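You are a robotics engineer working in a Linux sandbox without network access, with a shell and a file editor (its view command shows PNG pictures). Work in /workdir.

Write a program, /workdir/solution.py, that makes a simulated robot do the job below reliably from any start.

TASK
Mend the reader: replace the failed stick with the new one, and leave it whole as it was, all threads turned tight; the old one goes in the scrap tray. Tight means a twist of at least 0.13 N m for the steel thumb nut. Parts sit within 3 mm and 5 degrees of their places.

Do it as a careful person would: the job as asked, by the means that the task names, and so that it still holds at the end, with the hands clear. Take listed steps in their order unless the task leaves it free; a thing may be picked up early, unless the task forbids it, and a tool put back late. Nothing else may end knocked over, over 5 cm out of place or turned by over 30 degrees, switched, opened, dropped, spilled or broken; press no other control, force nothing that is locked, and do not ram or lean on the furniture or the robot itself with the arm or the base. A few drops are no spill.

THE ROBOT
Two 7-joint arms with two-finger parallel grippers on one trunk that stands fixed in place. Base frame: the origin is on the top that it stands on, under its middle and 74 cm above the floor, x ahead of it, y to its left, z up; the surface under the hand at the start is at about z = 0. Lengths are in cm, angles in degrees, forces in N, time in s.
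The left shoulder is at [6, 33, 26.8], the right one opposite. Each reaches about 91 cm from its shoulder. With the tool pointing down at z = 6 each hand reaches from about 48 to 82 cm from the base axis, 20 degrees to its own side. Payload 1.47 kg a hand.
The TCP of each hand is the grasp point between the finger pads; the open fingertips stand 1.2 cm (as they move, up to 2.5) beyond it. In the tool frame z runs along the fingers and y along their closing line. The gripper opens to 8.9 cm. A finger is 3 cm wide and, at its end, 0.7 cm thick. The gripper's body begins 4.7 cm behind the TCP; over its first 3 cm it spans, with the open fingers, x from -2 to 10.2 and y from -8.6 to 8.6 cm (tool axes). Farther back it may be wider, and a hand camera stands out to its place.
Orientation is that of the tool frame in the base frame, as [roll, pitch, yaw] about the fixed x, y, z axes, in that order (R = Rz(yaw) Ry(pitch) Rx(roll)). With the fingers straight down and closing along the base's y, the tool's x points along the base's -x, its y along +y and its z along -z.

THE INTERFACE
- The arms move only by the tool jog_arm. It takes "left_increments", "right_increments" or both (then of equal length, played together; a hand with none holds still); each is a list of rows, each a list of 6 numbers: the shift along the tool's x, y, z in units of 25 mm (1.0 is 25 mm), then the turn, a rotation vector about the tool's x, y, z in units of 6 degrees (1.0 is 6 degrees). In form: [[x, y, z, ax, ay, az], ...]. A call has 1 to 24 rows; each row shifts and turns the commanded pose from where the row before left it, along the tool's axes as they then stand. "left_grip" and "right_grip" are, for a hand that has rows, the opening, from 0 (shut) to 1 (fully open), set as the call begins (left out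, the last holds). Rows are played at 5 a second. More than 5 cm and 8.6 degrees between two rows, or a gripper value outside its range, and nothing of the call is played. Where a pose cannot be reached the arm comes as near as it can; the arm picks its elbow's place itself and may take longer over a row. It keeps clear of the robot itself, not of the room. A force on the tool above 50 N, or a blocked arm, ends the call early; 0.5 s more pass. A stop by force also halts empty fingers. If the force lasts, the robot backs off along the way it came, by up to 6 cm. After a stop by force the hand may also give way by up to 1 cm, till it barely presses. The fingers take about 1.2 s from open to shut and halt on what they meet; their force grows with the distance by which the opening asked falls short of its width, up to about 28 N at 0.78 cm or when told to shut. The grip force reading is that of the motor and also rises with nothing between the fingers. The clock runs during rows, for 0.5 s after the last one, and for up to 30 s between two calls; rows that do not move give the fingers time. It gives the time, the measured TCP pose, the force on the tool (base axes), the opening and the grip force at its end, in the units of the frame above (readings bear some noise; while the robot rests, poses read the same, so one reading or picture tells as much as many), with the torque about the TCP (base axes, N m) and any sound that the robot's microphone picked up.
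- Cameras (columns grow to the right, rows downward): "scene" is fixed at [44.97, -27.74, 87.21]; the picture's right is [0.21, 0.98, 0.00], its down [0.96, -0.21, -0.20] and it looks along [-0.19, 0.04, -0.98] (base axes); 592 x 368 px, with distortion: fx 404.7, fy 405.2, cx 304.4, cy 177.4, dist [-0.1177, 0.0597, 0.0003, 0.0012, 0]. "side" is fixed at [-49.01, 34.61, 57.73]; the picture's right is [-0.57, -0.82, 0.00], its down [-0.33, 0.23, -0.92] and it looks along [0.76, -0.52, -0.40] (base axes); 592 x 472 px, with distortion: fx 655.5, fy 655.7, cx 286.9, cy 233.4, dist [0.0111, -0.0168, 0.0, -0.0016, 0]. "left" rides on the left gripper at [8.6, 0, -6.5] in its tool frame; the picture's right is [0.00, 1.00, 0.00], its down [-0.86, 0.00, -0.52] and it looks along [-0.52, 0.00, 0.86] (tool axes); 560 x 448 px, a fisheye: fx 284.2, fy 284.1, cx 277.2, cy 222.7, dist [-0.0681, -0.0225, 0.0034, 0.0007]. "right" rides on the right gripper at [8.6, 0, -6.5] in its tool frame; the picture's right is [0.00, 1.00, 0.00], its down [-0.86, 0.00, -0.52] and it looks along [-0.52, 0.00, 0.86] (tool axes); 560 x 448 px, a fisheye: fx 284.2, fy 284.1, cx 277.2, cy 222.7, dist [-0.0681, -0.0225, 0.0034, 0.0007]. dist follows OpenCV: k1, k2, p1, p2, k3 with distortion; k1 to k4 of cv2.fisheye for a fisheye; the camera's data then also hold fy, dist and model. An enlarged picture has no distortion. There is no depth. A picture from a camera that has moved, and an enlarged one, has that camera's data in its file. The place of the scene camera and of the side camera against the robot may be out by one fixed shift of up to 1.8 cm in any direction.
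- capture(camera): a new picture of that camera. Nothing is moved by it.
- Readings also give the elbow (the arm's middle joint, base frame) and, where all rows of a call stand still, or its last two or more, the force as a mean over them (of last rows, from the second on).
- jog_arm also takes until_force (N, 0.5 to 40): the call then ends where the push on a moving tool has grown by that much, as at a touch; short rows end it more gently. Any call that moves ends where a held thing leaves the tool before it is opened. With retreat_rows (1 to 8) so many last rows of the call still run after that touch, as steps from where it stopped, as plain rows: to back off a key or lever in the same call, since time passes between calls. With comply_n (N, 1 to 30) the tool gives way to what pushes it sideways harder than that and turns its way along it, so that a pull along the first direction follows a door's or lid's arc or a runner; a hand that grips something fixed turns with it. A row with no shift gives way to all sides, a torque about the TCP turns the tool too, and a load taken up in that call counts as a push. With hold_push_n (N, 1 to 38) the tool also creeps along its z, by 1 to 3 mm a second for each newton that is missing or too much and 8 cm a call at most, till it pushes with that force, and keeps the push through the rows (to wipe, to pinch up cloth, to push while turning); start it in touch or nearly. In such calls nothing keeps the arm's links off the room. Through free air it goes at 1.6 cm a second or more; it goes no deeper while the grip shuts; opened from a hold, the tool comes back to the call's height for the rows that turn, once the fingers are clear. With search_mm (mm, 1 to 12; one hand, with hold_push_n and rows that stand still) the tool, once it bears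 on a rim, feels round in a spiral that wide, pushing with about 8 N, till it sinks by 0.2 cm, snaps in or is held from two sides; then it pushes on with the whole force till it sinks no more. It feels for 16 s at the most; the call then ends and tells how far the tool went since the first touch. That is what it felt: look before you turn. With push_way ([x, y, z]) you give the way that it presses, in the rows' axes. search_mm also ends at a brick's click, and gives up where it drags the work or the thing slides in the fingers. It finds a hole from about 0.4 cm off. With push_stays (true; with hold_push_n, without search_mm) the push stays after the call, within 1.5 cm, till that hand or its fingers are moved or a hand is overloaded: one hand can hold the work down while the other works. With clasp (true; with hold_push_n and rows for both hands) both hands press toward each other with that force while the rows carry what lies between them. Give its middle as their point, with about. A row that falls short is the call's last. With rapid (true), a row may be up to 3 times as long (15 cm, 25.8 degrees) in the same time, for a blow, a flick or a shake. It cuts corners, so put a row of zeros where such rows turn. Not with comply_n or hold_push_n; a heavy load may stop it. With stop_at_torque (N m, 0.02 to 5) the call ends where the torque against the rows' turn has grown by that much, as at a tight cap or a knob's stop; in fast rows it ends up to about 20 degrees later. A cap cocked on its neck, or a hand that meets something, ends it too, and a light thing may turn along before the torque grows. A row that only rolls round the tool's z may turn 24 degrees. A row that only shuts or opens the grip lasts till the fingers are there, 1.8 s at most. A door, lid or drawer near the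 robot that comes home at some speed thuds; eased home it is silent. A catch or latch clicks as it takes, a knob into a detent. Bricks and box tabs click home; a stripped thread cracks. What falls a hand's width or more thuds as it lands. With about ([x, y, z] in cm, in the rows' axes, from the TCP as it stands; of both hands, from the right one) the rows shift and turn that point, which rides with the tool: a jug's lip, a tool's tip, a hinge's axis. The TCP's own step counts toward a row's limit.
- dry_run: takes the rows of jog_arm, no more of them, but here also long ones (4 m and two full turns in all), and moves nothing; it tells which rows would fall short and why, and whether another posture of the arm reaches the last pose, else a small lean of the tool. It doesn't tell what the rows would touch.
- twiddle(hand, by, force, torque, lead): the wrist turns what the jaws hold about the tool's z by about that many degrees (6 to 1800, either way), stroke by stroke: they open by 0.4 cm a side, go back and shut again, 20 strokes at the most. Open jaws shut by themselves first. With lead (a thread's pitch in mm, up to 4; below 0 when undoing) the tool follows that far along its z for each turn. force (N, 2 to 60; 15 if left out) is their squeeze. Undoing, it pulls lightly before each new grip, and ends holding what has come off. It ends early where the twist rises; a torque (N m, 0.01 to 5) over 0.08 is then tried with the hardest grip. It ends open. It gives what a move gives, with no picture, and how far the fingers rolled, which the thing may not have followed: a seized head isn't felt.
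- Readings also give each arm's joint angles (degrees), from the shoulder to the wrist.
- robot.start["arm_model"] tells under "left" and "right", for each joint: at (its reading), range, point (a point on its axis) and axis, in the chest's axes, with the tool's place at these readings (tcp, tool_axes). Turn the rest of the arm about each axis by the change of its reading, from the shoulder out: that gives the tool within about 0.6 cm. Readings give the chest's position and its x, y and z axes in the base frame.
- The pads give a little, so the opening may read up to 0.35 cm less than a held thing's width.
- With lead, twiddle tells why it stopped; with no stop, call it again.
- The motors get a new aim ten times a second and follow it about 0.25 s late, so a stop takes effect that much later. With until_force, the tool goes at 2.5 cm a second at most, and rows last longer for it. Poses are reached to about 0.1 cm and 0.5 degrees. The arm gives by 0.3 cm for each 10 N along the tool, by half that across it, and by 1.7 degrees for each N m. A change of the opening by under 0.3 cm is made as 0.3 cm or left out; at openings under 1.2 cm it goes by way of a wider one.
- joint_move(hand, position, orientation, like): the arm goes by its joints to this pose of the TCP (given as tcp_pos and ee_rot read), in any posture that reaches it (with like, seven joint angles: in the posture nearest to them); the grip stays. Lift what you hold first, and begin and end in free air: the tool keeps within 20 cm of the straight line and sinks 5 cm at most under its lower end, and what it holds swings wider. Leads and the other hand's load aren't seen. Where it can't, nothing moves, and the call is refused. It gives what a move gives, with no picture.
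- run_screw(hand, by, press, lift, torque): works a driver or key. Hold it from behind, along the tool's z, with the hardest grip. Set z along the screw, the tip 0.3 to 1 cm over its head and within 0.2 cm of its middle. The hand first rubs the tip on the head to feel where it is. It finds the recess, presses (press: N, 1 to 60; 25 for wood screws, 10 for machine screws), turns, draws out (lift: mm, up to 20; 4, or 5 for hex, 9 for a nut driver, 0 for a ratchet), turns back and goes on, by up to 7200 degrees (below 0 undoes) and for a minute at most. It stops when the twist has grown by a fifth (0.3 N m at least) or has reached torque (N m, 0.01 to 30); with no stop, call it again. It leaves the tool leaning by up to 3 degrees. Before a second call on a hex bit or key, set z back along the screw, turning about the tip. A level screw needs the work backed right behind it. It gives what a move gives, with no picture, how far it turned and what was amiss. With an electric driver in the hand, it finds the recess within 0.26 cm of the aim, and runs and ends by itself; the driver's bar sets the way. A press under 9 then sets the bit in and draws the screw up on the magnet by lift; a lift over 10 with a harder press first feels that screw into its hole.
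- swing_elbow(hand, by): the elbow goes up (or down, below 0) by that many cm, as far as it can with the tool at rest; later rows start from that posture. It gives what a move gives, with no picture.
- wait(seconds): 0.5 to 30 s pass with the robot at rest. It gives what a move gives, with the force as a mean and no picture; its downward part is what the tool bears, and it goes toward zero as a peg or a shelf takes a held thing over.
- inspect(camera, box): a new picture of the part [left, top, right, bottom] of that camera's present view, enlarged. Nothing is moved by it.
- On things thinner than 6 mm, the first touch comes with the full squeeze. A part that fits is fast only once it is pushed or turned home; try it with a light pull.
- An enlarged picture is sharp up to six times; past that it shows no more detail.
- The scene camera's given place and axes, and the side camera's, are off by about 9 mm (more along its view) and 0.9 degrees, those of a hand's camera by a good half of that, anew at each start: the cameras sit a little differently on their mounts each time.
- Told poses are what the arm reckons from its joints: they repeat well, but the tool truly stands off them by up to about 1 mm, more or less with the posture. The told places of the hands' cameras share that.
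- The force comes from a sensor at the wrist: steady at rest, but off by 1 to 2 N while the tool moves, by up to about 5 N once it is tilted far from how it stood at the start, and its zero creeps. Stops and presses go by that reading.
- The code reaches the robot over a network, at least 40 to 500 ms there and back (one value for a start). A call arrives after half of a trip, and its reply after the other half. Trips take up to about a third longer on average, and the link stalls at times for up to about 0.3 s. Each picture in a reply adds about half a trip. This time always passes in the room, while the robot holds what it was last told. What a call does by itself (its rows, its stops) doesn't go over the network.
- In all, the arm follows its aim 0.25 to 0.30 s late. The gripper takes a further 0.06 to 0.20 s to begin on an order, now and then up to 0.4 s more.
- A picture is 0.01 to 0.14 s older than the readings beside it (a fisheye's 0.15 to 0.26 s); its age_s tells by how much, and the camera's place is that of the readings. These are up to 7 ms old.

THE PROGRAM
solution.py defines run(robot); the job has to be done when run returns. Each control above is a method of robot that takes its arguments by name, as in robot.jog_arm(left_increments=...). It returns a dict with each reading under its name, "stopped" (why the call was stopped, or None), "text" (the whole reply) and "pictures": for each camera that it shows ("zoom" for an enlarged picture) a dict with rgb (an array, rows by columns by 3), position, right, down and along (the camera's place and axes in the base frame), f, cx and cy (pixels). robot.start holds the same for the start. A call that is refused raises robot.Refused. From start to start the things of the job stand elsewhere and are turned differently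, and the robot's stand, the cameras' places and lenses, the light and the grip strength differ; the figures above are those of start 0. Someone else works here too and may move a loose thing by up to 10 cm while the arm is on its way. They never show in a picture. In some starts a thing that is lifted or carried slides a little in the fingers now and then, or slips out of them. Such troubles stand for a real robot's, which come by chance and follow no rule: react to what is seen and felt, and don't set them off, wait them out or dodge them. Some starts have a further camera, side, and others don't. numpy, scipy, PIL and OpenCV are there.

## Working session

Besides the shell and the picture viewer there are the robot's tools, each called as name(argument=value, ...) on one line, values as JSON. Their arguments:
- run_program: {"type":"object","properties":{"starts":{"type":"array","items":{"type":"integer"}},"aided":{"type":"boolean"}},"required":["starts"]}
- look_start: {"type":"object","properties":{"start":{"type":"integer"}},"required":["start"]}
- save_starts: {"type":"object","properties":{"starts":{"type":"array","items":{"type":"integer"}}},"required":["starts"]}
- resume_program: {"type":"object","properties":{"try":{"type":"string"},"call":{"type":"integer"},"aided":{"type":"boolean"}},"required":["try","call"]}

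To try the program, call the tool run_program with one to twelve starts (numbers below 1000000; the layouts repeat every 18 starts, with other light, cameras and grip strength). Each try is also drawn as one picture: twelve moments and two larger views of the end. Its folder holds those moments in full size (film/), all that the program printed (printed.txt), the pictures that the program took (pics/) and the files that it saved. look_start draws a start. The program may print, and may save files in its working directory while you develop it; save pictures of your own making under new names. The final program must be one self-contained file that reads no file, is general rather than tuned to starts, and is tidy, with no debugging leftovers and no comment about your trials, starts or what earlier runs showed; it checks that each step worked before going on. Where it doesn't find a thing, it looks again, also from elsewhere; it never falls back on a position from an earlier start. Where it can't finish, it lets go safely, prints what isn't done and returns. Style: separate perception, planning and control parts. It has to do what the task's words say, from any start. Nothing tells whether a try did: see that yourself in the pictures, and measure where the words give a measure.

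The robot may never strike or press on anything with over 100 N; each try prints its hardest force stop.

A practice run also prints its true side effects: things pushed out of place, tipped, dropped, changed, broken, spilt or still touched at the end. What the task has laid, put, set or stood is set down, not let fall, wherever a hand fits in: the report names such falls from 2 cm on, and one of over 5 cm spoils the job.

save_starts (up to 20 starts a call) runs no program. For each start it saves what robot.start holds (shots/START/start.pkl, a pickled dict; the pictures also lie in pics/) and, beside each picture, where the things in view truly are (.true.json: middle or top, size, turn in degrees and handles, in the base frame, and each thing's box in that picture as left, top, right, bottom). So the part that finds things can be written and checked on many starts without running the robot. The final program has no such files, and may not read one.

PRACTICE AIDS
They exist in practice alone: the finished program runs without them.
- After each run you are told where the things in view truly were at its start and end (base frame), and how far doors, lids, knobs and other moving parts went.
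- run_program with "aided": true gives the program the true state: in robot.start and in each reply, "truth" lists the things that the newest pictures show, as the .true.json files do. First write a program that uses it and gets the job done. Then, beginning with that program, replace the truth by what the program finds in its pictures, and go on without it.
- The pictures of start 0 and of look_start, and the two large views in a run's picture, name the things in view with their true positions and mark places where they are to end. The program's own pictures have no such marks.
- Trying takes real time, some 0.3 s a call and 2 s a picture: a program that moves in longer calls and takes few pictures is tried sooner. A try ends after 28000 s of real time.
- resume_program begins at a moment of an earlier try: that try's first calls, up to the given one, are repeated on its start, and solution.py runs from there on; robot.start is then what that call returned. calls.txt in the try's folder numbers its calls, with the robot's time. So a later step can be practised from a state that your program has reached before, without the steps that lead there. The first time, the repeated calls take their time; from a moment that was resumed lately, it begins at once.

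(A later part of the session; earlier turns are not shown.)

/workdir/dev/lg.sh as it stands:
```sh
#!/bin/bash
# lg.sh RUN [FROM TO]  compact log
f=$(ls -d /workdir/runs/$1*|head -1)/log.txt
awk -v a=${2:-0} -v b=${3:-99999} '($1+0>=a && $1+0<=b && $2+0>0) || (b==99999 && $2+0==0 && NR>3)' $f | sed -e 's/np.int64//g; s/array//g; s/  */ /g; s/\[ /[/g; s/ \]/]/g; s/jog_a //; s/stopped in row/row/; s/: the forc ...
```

View /workdir/dev/m.png

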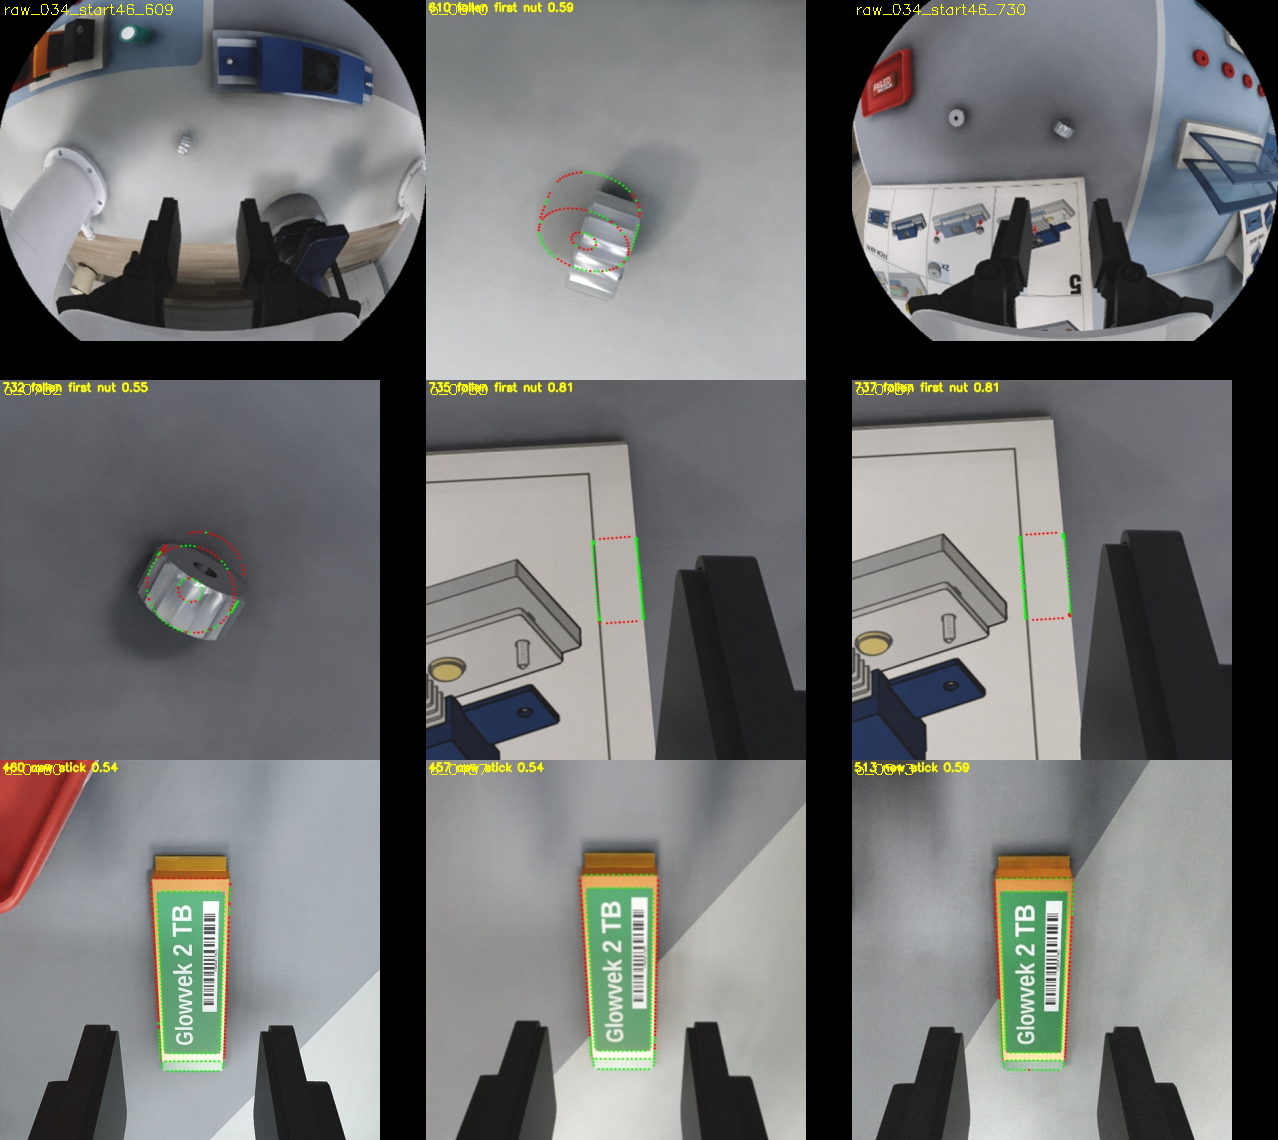

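```bash
cd /workdir && dev/lg.sh 034_start49 486 533 | grep -v -E 'ROUTE|APPROACH|TRAVEL|LOCATE' | cut -c1-200 | head -48
```

```text
 486 1013.5 REFIT old stick on tray True rating 0.98 moved [0.04 0 -0.05 -0.01 -0.58 -0.06] ERR [-0.06 -0.01 -0.06] yaw 0.3 tilt 90
 486 1013.5 CONFIRM True
 486 1013.5 MOVE_PART True cpu 2.9
 486 1013.5 ===== 11 lay the new stick in
 486 1013.5 CHOOSE_VISIT ('left', (0))
 487 1016.8 l 1 [0 0 0 0 0 0] grip=3.2 -> [28.03, -23.81, 7.54] [179.9, 0.1, 20.4] F [-0.3, 0.3, -0.1] T [-0.05, -0.06, 0.0] w 3.19 
 488 1021.1 l 17 [-11.52 3.47 0.39 0.17 0.03 81.55] -> [15.3, -23.84, 7.21] [179.8, -0.2, -61.0] F [-0.5, 0.3, 0.2] T [-0.05, -0.07, 0.0] w 3.19 q [80 31 0 102 0 47 20] 
 489 1021.1 RATE new stick left 0.82 [15.29 -23.79 0] yaw -61.0 moved [-0.04 0.04 0 0 0 0.13] ERR [0.06 0.05 0] yaw -0.0 tilt 90
 490 1024.1 l 6 [-0.04 -0.03 2.11 0.06 -0.06 -0.09] force=6 -> [15.31, -23.78, 5.27] [179.9, -0.1, -61.0] F [-0.3, 0.3, 0.2] T [-0.05, -0.05, 0.01] w 3.19 
 491 1025.4 l 2 [0 0.02 0.19 0.1 -0.1 0.02] -> [15.31, -23.79, 5.3] [179.8, -0.2, -61.0] F [-0.6, 0.4, 0.2] T [-0.08, -0.09, 0.0] w 3.19 
 492 1026.7 l 2 [-0.01 0.02 0.22 0.2 -0.2 0.02] -> [15.31, -23.79, 5.3] [179.8, -0.2, -61.0] F [-0.2, 0.5, 0.4] T [-0.08, -0.04, 0.0] w 3.19 
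 493 1027.9 l 2 [-0.01 0.02 0.22 0.2 -0.2 0.02] -> [15.31, -23.79, 5.3] [179.8, -0.2, -61.0] F [-0.5, 0.2, 0.3] T [-0.03, -0.09, 0.01] w 3.19 
 494 1029.0 l 8 [-0.01 0.01 2.62 0.2 -0.2 0.02] force=5 -> [15.31, -23.79, 5.3] [179.8, -0.2, -61.0] F [-0.3, 0.4, 0.3] T [-0.07, -0.06, 0.01] w 3.19 
 494 1029.0 COME_DOWN False
 495 1030.0 l 1 [0 0 0 0 0 0] grip=3.2 -> [15.31, -23.79, 5.3] [179.8, -0.2, -61.0] F [-0.4, 0.4, 0.1] T [-0.07, -0.07, 0.0] w 3.19 
 496 1031.8 l 5 [0.02 0.02 -4.5 0 0 0] -> [15.29, -23.73, 9.79] [179.8, -0.2, -61.0] F [-0.4, 0.4, 0.1] T [-0.06, -0.06, 0.0] w 3.19 
 496 1031.8 CHOOSE_VISIT ('left', (0))
 497 1033.3 l 1 [0 0 0 0 0 0] grip=3.2 -> [15.29, -23.74, 9.78] [179.8, -0.2, -61.0] F [-0.5, 0.4, 0.3] T [-0.07, -0.07, 0.0] w 3.19 
 498 1035.5 l 6 [0.01 0.01 2.62 0.2 -0.2 0.02] -> [15.28, -23.77, 7.17] [-179.9, 0.4, -61.0] F [-0.5, 0.1, 0.3] T [-0.02, -0.07, 0.0] w 3.19 
 499 1035.5 RATE new stick left 0.74 [15.29 -23.82 0] yaw -61.0 moved [0.02 -0.01 0 0 0 0.01] ERR [0.06 0.03 0] yaw -0.0 tilt 90
 501 1035.5 RATE new stick left 0.80 [15.29 -23.81 0] yaw -61.0 moved [0.02 -0.01 0 0 0 2.98] ERR [0.06 0.03 0] yaw -0.0 tilt 90
 502 1039.8 l 6 [0.03 0.01 2.1 -0.03 0.12 0.01] force=6 -> [15.29, -23.8, 5.33] [-179.9, 0.4, -61.0] F [-0.3, 0.3, 0.3] T [-0.06, -0.05, 0.0] w 3.19 
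 503 1041.0 l 2 [0.01 0.01 0.25 -0.1 0.4 0.02] -> [15.3, -23.82, 5.38] [-179.9, 0.4, -61.0] F [-0.2, 0.4, 0.1] T [-0.06, -0.04, 0.0] w 3.19 
 504 1042.1 l 2 [-0.01 0.01 0.3 -0.1 0.4 0.02] -> [15.3, -23.82, 5.38] [-179.9, 0.4, -61.0] F [-0.5, 0.4, 0.1] T [-0.06, -0.08, 0.0] w 3.19 
 505 1043.1 l 2 [-0.01 0.01 0.3 -0.1 0.4 0.02] -> [15.3, -23.82, 5.37] [-179.9, 0.4, -61.0] F [-0.7, 0.3, 0.1] T [-0.05, -0.1, 0.01] w 3.19 
 506 1044.2 l 8 [0 0.01 2.69 -0.1 0.4 0.02] force=5 -> [15.3, -23.82, 5.38] [-179.9, 0.4, -61.0] F [-0.4, 0.4, -0.1] T [-0.07, -0.06, 0.01] w 3.19 
 506 1044.2 COME_DOWN False
 507 1045.2 l 1 [0 0 0 0 0 0] grip=3.2 -> [15.3, -23.82, 5.37] [-179.9, 0.4, -61.0] F [-0.5, 0.4, 0.2] T [-0.07, -0.07, 0.01] w 3.19 
 508 1047.0 l 5 [-0.03 -0.01 -4.5 0 0 0] -> [15.29, -23.78, 9.86] [-179.9, 0.2, -61.0] F [-0.8, 0.6, 0.1] T [-0.1, -0.12, -0.01] w 3.19 
 508 1047.0 CHOOSE_VISIT ('left', (0))
 509 1048.6 l 1 [0 0 0 0 0 0] grip=3.2 -> [15.29, -23.79, 9.84] [-179.9, 0.2, -61.0] F [-0.5, 0.5, 0.0] T [-0.09, -0.07, 0.0] w 3.19 
 510 1050.8 l 6 [0.02 0.01 2.69 -0.1 0.3 0.02] -> [15.32, -23.8, 7.16] [-179.8, -0.3, -61.0] F [-0.4, 0.3, 0.0] T [-0.06, -0.06, 0.01] w 3.19 
 511 1050.8 RATE new stick left 0.68 [15.31 -23.8 0] yaw -61.0 moved [0 0.02 0 0 0 0.01] ERR [0.07 0.04 0] yaw -0.0 tilt 90
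 513 1050.8 RATE new stick left 0.59 [15.3 -23.8 0] yaw -61.0 moved [-0.01 0.02 0 0 0 3.] ERR [0.07 0.05 0] yaw -0.0 tilt 90
 514 1050.8 RATE new stick left 0.16 [18.45 -29.35 0] yaw -60.1 moved [-0.02 -0.28 0 0 0 -4.09] ERR [3.21 -5.51 0] yaw 0.9 tilt 90
 515 1050.8 RATE new stick left 0.00 [27.04 -13.65 0] yaw 11.8 moved [0.15 0.95 0 0 0 -0.15] ERR [11.67 9.89 0] yaw 72.8 tilt 90
 516 1056.9 l 6 [-0.01 -0.01 2.1 -0.06 -0.09 -0.01] force=6 -> [15.22, -23.83, 5.38] [-179.8, -0.3, -61.0] F [-0.4, 0.5, 0.3] T [-0.09, -0.06, 0.0] w 3.19 
 517 1058.1 l 2 [0.02 -0.09 0.3 -0.2 -0.3 0.01] -> [15.25, -23.84, 5.39] [-179.8, -0.3, -61.0] F [-0.3, 0.8, 0.4] T [-0.12, -0.05, 0.0] w 3.19 
 518 1059.2 l 2 [-0.01 -0.07 0.31 -0.2 -0.3 0.01] -> [15.25, -23.84, 5.39] [-179.8, -0.3, -61.0] F [-0.4, 0.5, 0.3] T [-0.09, -0.05, 0.0] w 3.19 
 519 1060.2 l 2 [-0.01 -0.07 0.31 -0.2 -0.3 0.01] -> [15.25, -23.84, 5.39] [-179.8, -0.3, -61.0] F [-0.4, 0.5, 0.5] T [-0.08, -0.05, 0.0] w 3.19 
 520 1061.2 l 8 [-0.01 -0.06 2.71 -0.2 -0.3 0.01] force=5 -> [15.25, -23.84, 5.39] [-179.8, -0.3, -61.0] F [-0.6, 0.5, 0.3] T [-0.09, -0.09, 0.0] w 3.19 
 520 1061.2 COME_DOWN False
 521 1062.2 l 1 [0 0 0 0 0 0] grip=3.2 -> [15.25, -23.84, 5.39] [-179.8, -0.3, -61.0] F [-0.3, 0.4, 0.4] T [-0.07, -0.05, 0.0] w 3.19 
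 522 1064.0 l 5 [0.02 -0.02 -4.5 0 0 0] -> [15.34, -23.83, 9.82] [-180.0, 0.1, -61.0] F [-0.2, 0.5, 0.1] T [-0.09, -0.04, 0.0] w 3.19 
 522 1064.0 CHOOSE_VISIT ('left', (0))
 523 1065.5 l 1 [0 0 0 0 0 0] grip=3.2 -> [15.34, -23.83, 9.8] [-180.0, 0.1, -61.0] F [-0.3, 0.4, 0.0] T [-0.07, -0.05, 0.0] w 3.19 
 524 1067.6 l 6 [-0.02 -0.03 2.67 -0.1 -0.1 0.01] -> [15.31, -23.81, 7.16] [-180.0, 0.1, -61.0] F [-0.5, 0.4, 0.4] T [-0.07, -0.07, 0.0] w 3.19 
 525 1067.6 RATE new stick left 0.80 [15.3 -23.8 0] yaw -61.0 moved [-0.01 0 0 0 0 0.01] ERR [0.07 0.05 0] yaw -0.0 tilt 90
```

```bash
cd /workdir && dev/lg.sh 034_start51 627 700 | grep -v -E 'ROUTE|APPROACH|TRAVEL True|LOCATE True' | cut -c1-200 | head -70
```

```text
 627 1321.0 l 4 [-0.01 -0.02 -4.5 0 0 0] -> [28.4, -31.98, 9.73] [-179.7, 0.1, -132.8] F [-0.2, -0.6, -0.8] T [0.09, -0.02, 0.02] w 0.0 
 627 1321.0 PRESS_PLUG True
 627 1321.0 ===== 14 put the heat sink on
 627 1321.0 CHOOSE_VISIT ('left', (2))
 628 1323.4 l 1 [0 0 0 0 0 0] grip=6.0 -> [28.42, -31.98, 9.7] [-179.7, 0.1, -132.7] F [0.0, -0.6, -0.6] T [0.09, 0.02, 0.01] w 5.97 
 629 1327.8 l 17 [-12.9 14.49 4.24 -9.33 -13.91 -74.] -> [14.79, -14.86, 7.33] [179.9, 13.7, -58.0] F [0.0, -0.4, -0.5] T [0.08, 0.01, 0.0] w 5.97 q [50 28 31 110 -10 59 28] 
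 630 1327.8 RATE heat sink left 0.95 [14.55 -14.46 0] yaw -57.9 moved [0.01 0 0 0 0 0.05] ERR [0.05 0.04 -0.05] yaw 0.1 tilt 0
 631 1330.4 l 6 [0.54 0 1.99 0.01 -0.21 -0.06] force=6 -> [14.83, -15.02, 5.25] [179.9, 13.7, -58.1] F [-0.1, -0.4, -0.3] T [0.06, 0.01, 0.01] w 5.97 
 632 1332.7 l 7 [0.56 -0.02 2.32 0.02 -0.09 -0.05] force=5 -> [14.8, -14.89, 2.84] [179.9, 13.8, -58.0] F [-0.3, -0.4, -0.2] T [0.06, -0.03, 0.0] w 5.97 
 632 1332.7 COME_DOWN True
 633 1334.3 l 1 [0 0 0 0 0 0] grip=3.4 -> [14.81, -14.9, 2.87] [-179.7, 14.0, -58.0] F [-0.1, 0.1, 0.5] T [0.14, 0.06, -0.04] w 4.41 
 633 1334.3 CLOSE_ON True
 634 1337.2 l 10 [-0.56 0 -2.13 0.24 -0.04 0.04] force=9 -> [14.79, -14.94, 5.07] [-179.7, 14.0, -58.0] F [-0.4, -0.4, -1.6] T [0.06, -0.04, -0.01] w 4.41 
 635 1343.1 l 24 [5.91 12.22 -5.93 -25.71 -0.26 -101.91] -> [20.86, -29.81, 9.4] [179.8, 14.0, 47.2] F [0.1, -0.4, -1.5] T [0.06, 0.01, 0.0] w 4.56 q [64 38 12 90 7 46 116] 
 636 1343.1 RATE reader left 0.77 [25.55 -34.99 -0.02] yaw -132.9 moved [0.02 -0.04 -0.02 -0.05 0.09 0.06] ERR [0.05 0.01 -0.07] yaw 0.1 tilt 0
 637 1343.1 REFIT heat sink on left False rating 0.25 moved [0.35 0 -0.3 0 2.61 -0.02] ERR [0.98 0.6 1.28] yaw 8.2 tilt 31
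 638 1343.1 REFIT heat sink on left False rating 0.29 moved [0.25 0 -0.6 0 0.14 0] ERR [0.9 0.5 0.98] yaw 8.3 tilt 31
 639 1347.3 l 8 [0.49 6.96 2.23 0.11 0.09 -0.02] -> [25.83, -34.57, 7.08] [-179.9, 14.2, 46.7] F [-1.5, 2.5, -0.4] T [0.1, 0.14, -0.23] w 4.6 q [64 53 10 67 6 54 113] 
 640 1350.2 l 11 [0.2 0 0.81 0 0 0] force=4.5 -> [25.88, -34.55, 6.64] [-179.8, 14.2, 46.9] F [-1.0, 0.9, -0.6] T [0.1, 0.07, -0.14] w 4.56 STOP row 10 (left hand) touch
 641 1351.6 wait ([-1.0, 0.5, -0.6], [0.11, 0.09, -0.13]) ([-0.6, 0.3, 0.2], [-0.07, -0.09, 0.04]) 
 642 1356.3 l 19 [0.05 0 0.19 0 0 0] -> [25.78, -34.7, 6.5] [179.8, 14.2, 47.0] F [-1.9, -2.2, 0.5] T [0.06, 0.03, -0.06] w 4.52 
 643 1357.5 l 2 [-0.19 0.03 -0.01 -0.42 0 -0.1] -> [25.76, -34.69, 6.5] [179.8, 14.1, 47.1] F [-2.3, 0.4, 0.8] T [0.06, 0.17, -0.22] w 4.52 
 644 1359.2 l 4 [0.06 0 0.24 0 0 0] force=4.5 -> [25.76, -34.69, 6.5] [179.7, 14.1, 47.1] F [-2.8, 2.0, 3.3] T [0.11, 0.16, -0.22] w 4.52 
 645 1360.4 l 2 [-0.12 0 -0.48 0 0 0] -> [25.87, -34.61, 6.59] [179.7, 13.8, 47.3] F [-1.2, 1.7, -1.6] T [0.15, 0.02, -0.16] w 4.52 
 646 1361.9 l 3 [-0.12 -0.07 -0.5 0.4 -0.11 0.19] -> [25.81, -34.74, 7.3] [-179.9, 14.0, 47.3] F [0.0, -0.5, -1.8] T [0.08, 0.0, 0.0] w 4.52 
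 647 1363.2 l 2 [0.18 -0.12 0.16 0 0.09 0.19] -> [25.79, -34.5, 7.02] [-179.9, 14.0, 46.7] F [-0.1, -0.4, -1.6] T [0.07, -0.02, 0.0] w 4.52 
 648 1366.0 l 10 [0.19 0 0.75 0 0 0] force=4.5 -> [25.8, -34.59, 6.52] [179.9, 14.1, 46.7] F [-1.0, -1.1, 2.3] T [0.07, -0.05, 0.01] w 4.52 
 649 1370.7 l 19 [0.05 0 0.19 0 0 0] -> [25.65, -34.59, 6.2] [-179.9, 14.2, 46.5] F [-2.3, -1.8, 1.6] T [0.02, 0.05, -0.12] w 4.48 
 650 1372.0 l 2 [-0.07 -0.11 0.14 0.25 -0.1 0.19] -> [25.64, -34.58, 6.2] [-180.0, 14.2, 46.5] F [-1.3, -1.9, 2.6] T [0.02, 0.03, -0.15] w 4.48 
 651 1373.2 l 2 [-0.01 0 -0.05 0 0 0] force=4.5 -> [25.64, -34.58, 6.2] [-180.0, 14.2, 46.5] F [-1.3, -1.8, 2.6] T [0.02, 0.03, -0.15] w 4.48 
 651 1373.2 THREAD_ON True
 652 1375.2 l 12 [0.31 0 1.21 0 0 0] force=7 -> [25.63, -34.57, 6.2] [-179.9, 14.1, 46.6] F [-1.0, -0.6, 0.5] T [0.0, 0.07, -0.08] w 4.48 STOP row 6 (left hand) touch
 653 1376.6 wait ([-1.0, -3.0, -0.8], [0.02, 0.02, -0.06]) ([-0.6, 0.4, 0.2], [-0.08, -0.07, 0.04]) 
 653 1376.6 SLIDE_ON False
 654 1378.1 l 3 [-0.61 0 -2.42 0 0 0] -> [25.68, -34.49, 8.77] [-179.9, 14.0, 46.8] F [-0.1, -0.2, -1.7] T [0.03, 0.0, 0.0] w 4.45 
 654 1378.1 MOVE_PART False cpu 1.5
 655 1381.4 l 11 [-0.08 -6.77 -0.66 -0.15 0.16 -0.43] -> [21.35, -29.87, 9.53] [179.5, 13.7, 48.6] F [6.3, -2.4, -1.6] T [-0.06, -0.22, 0.62] w 4.35 q [65 37 10 90 7 46 117] 
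 656 1387.3 l 24 [5.92 -13.59 -25.4 0.5 13.7 0.06] -> [17.48, -13.61, 33.97] [-179.3, 0.4, 47.2] F [-0.1, -0.5, -1.8] T [0.09, 0.01, 0.01] w 4.52 q [65 1 11 98 1 82 123] 
 657 1388.5 joint l 1 [0 0 0 0 0 0] -> [19.54, -13.04, 33.95] [-180.0, 0.0, 47.2] F [-0.1, -0.4, -1.6] T [0.06, 0.0, 0.01] w 4.52 q [64 0 10 98 0 82 121] 
 658 1394.3 l 24 [-8. 12.35 25.62 0.07 -13.91 0.03] -> [20.76, -29.87, 9.36] [179.9, 13.7, 46.9] F [0.0, -0.5, -1.5] T [0.08, 0.01, 0.0] w 4.52 q [69 37 6 90 11 47 113] 
 659 1395.3 l 1 [0 0 0 0 0 0] -> [20.77, -29.85, 9.37] [179.9, 13.7, 46.9] F [0.0, -0.7, -1.6] T [0.11, 0.01, 0.0] w 4.52 
 660 1395.3 RATE reader left 0.30 [25.46 -35.23 -0.01] yaw -126.1 moved [0.23 0.1 -0.01 0.01 0.01 6.83] ERR [-0.64 0.57 -0.06] yaw -0.1 tilt 0
 662 1395.3 RATE reader left 0.85 [26.19 -35.77 -0.01] yaw -125.7 moved [-0.13 -0.03 -0.01 -0.04 0.05 -1.69] ERR [0.09 0.03 -0.06] yaw 0.3 tilt 0
 663 1395.3 REFIT heat sink on left False rating 0.29 moved [0.23 -0.01 0.1 -0.01 2. -0.05] ERR [0.51 1.07 1.94] yaw -9.1 tilt 30
 664 1395.3 REFIT heat sink on left False rating 0.23 moved [0.28 0 0.25 0 3.49 -0.02] ERR [0.56 1.12 2.1] yaw -9.1 tilt 30
 665 1401.8 l 9 [0.02 7.92 2.33 -1.69 -0.15 -7.11] -> [26.48, -35.31, 7.08] [179.9, 14.1, 54.3] F [-1.0, 0.1, -1.7] T [0.12, 0.04, -0.11] w 4.45 q [68 53 4 66 11 53 118] 
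 666 1404.6 l 11 [0.2 0 0.8 0 0 0] force=4.5 -> [26.47, -35.32, 6.52] [-179.9, 14.2, 54.1] F [-0.5, -0.3, 0.2] T [0.03, 0.02, 0.0] w 4.45 STOP row 10 (left hand) touch
 667 1406.0 wait ([-0.4, -0.3, 0.0], [0.05, 0.0, 0.01]) ([-0.6, 0.7, 0.2], [-0.13, -0.07, 0.04]) 
 668 1410.7 l 19 [0.05 0 0.19 0 0 0] -> [26.35, -35.45, 6.51] [-179.9, 14.1, 54.2] F [-2.2, -1.4, 2.3] T [0.04, 0.01, -0.04] w 4.41 
 669 1411.9 l 2 [-0.22 -0.02 -0.14 -0.02 0.1 -0.1] -> [26.34, -35.44, 6.5] [180.0, 14.0, 54.3] F [-0.7, -0.7, 0.6] T [0.02, 0.01, -0.05] w 4.41 
 670 1413.6 l 4 [0.06 0 0.23 0 0 0] force=4.5 -> [26.34, -35.44, 6.5] [180.0, 14.0, 54.3] F [-0.9, 1.0, 3.0] T [0.11, 0.03, -0.05] w 4.41 
 671 1414.8 l 2 [-0.12 0 -0.49 0 0 0] -> [26.33, -35.44, 6.74] [180.0, 13.9, 54.4] F [-0.1, -0.5, -1.8] T [0.1, 0.0, -0.01] w 4.41 
 672 1416.4 l 3 [0.06 -0.02 -0.4 0.06 -0.05 0.08] -> [26.4, -35.36, 7.13] [180.0, 13.9, 54.4] F [0.1, -0.3, -1.6] T [0.05, 0.02, 0.0] w 4.41 
 673 1419.5 l 11 [0.21 0 0.84 0 0 0] force=4.5 -> [26.41, -35.41, 6.57] [180.0, 14.0, 54.4] F [-0.5, 0.9, 2.2] T [0.08, 0.04, -0.01] w 4.41 
 674 1424.2 l 19 [0.05 0 0.19 0 0 0] -> [26.34, -35.62, 6.58] [179.7, 14.2, 54.2] F [-1.4, -2.1, 3.4] T [0.02, -0.04, 0.01] w 4.41 
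 675 1425.6 l 3 [-0.26 0.07 -0.15 -0.25 -0.2 0.19] -> [26.33, -35.6, 6.59] [179.6, 14.3, 54.2] F [-0.9, -0.6, 2.1] T [0.08, -0.03, 0.02] w 4.41 
 676 1427.4 l 5 [0.08 0 0.32 0 0 0] force=4.5 -> [26.34, -35.64, 6.59] [179.7, 14.3, 54.2] F [-0.4, -0.3, 0.2] T [0.05, -0.01, 0.01] w 4.41 STOP row 5 (left hand) touch
 677 1428.8 wait ([-0.3, -0.4, -0.4], [0.05, -0.02, 0.0]) ([-0.6, 0.8, 0.4], [-0.15, -0.08, 0.04]) 
 678 1430.0 l 2 [-0.12 0 -0.48 0 0 0] -> [26.33, -35.61, 7.04] [179.7, 14.2, 54.2] F [-0.2, -0.4, -1.5] T [0.07, -0.04, 0.01] w 4.41 
 679 1431.5 l 3 [0.29 0.06 -0.11 0.31 0.32 -0.12] -> [26.6, -35.45, 7.09] [179.7, 14.2, 54.2] F [-0.4, -0.4, -1.5] T [0.06, -0.06, 0.01] w 4.41 
 680 1434.6 l 11 [0.2 0 0.81 0 0 0] force=4.5 -> [26.57, -35.51, 6.6] [179.7, 14.3, 54.2] F [0.1, -1.1, 0.0] T [0.07, 0.02, 0.0] w 4.41 STOP row 11 (left hand) touch
 681 1436.0 wait ([0.0, -1.0, -0.4], [0.04, 0.03, -0.01]) ([-0.7, 0.6, 0.4], [-0.11, -0.09, 0.05]) 
 682 1440.6 l 19 [0.05 0 0.19 0 0 0] -> [26.5, -35.6, 6.58] [179.6, 14.4, 54.1] F [-1.1, -2.1, 2.6] T [0.04, 0.01, -0.02] w 4.41 
 683 1441.9 l 2 [-0.15 0 -0.15 -0.08 -0.1 0.1] -> [26.51, -35.58, 6.58] [179.6, 14.4, 54.2] F [-0.3, -0.3, 0.7] T [0.04, 0.03, 0.0] w 4.41 
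 684 1443.9 l 5 [0.08 0 0.31 0 0 0] force=4.5 -> [26.51, -35.59, 6.59] [179.6, 14.4, 54.1] F [-0.2, -0.4, 0.2] T [0.03, 0.01, 0.0] w 4.41 STOP row 5 (left hand) touch
 685 1445.3 wait ([-0.2, -0.4, -0.2], [0.07, 0.0, -0.01]) ([-0.6, 0.6, 0.5], [-0.12, -0.07, 0.05]) 
 686 1446.5 l 2 [-0.12 0 -0.48 0 0 0] -> [26.52, -35.57, 7.06] [179.6, 14.3, 54.1] F [0.2, -0.6, -1.7] T [0.09, 0.03, -0.02] w 4.41 
 687 1448.0 l 3 [0.27 -0.15 -0.1 0.39 0.42 -0.21] -> [26.6, -35.29, 7.09] [-179.7, 14.0, 54.3] F [-0.2, -0.2, -1.6] T [0.03, -0.02, 0.01] w 4.41 
 688 1451.1 l 11 [0.2 0 0.8 0 0 0] force=4.5 -> [26.56, -35.32, 6.61] [-179.8, 14.1, 54.3] F [-0.6, 0.8, 2.1] T [0.05, 0.01, 0.0] w 4.41 
 689 1455.8 l 19 [0.05 0 0.19 0 0 0] -> [26.45, -35.57, 6.61] [179.9, 14.3, 54.1] F [-1.2, -2.6, 4.2] T [0.02, -0.01, 0.0] w 4.41 
```

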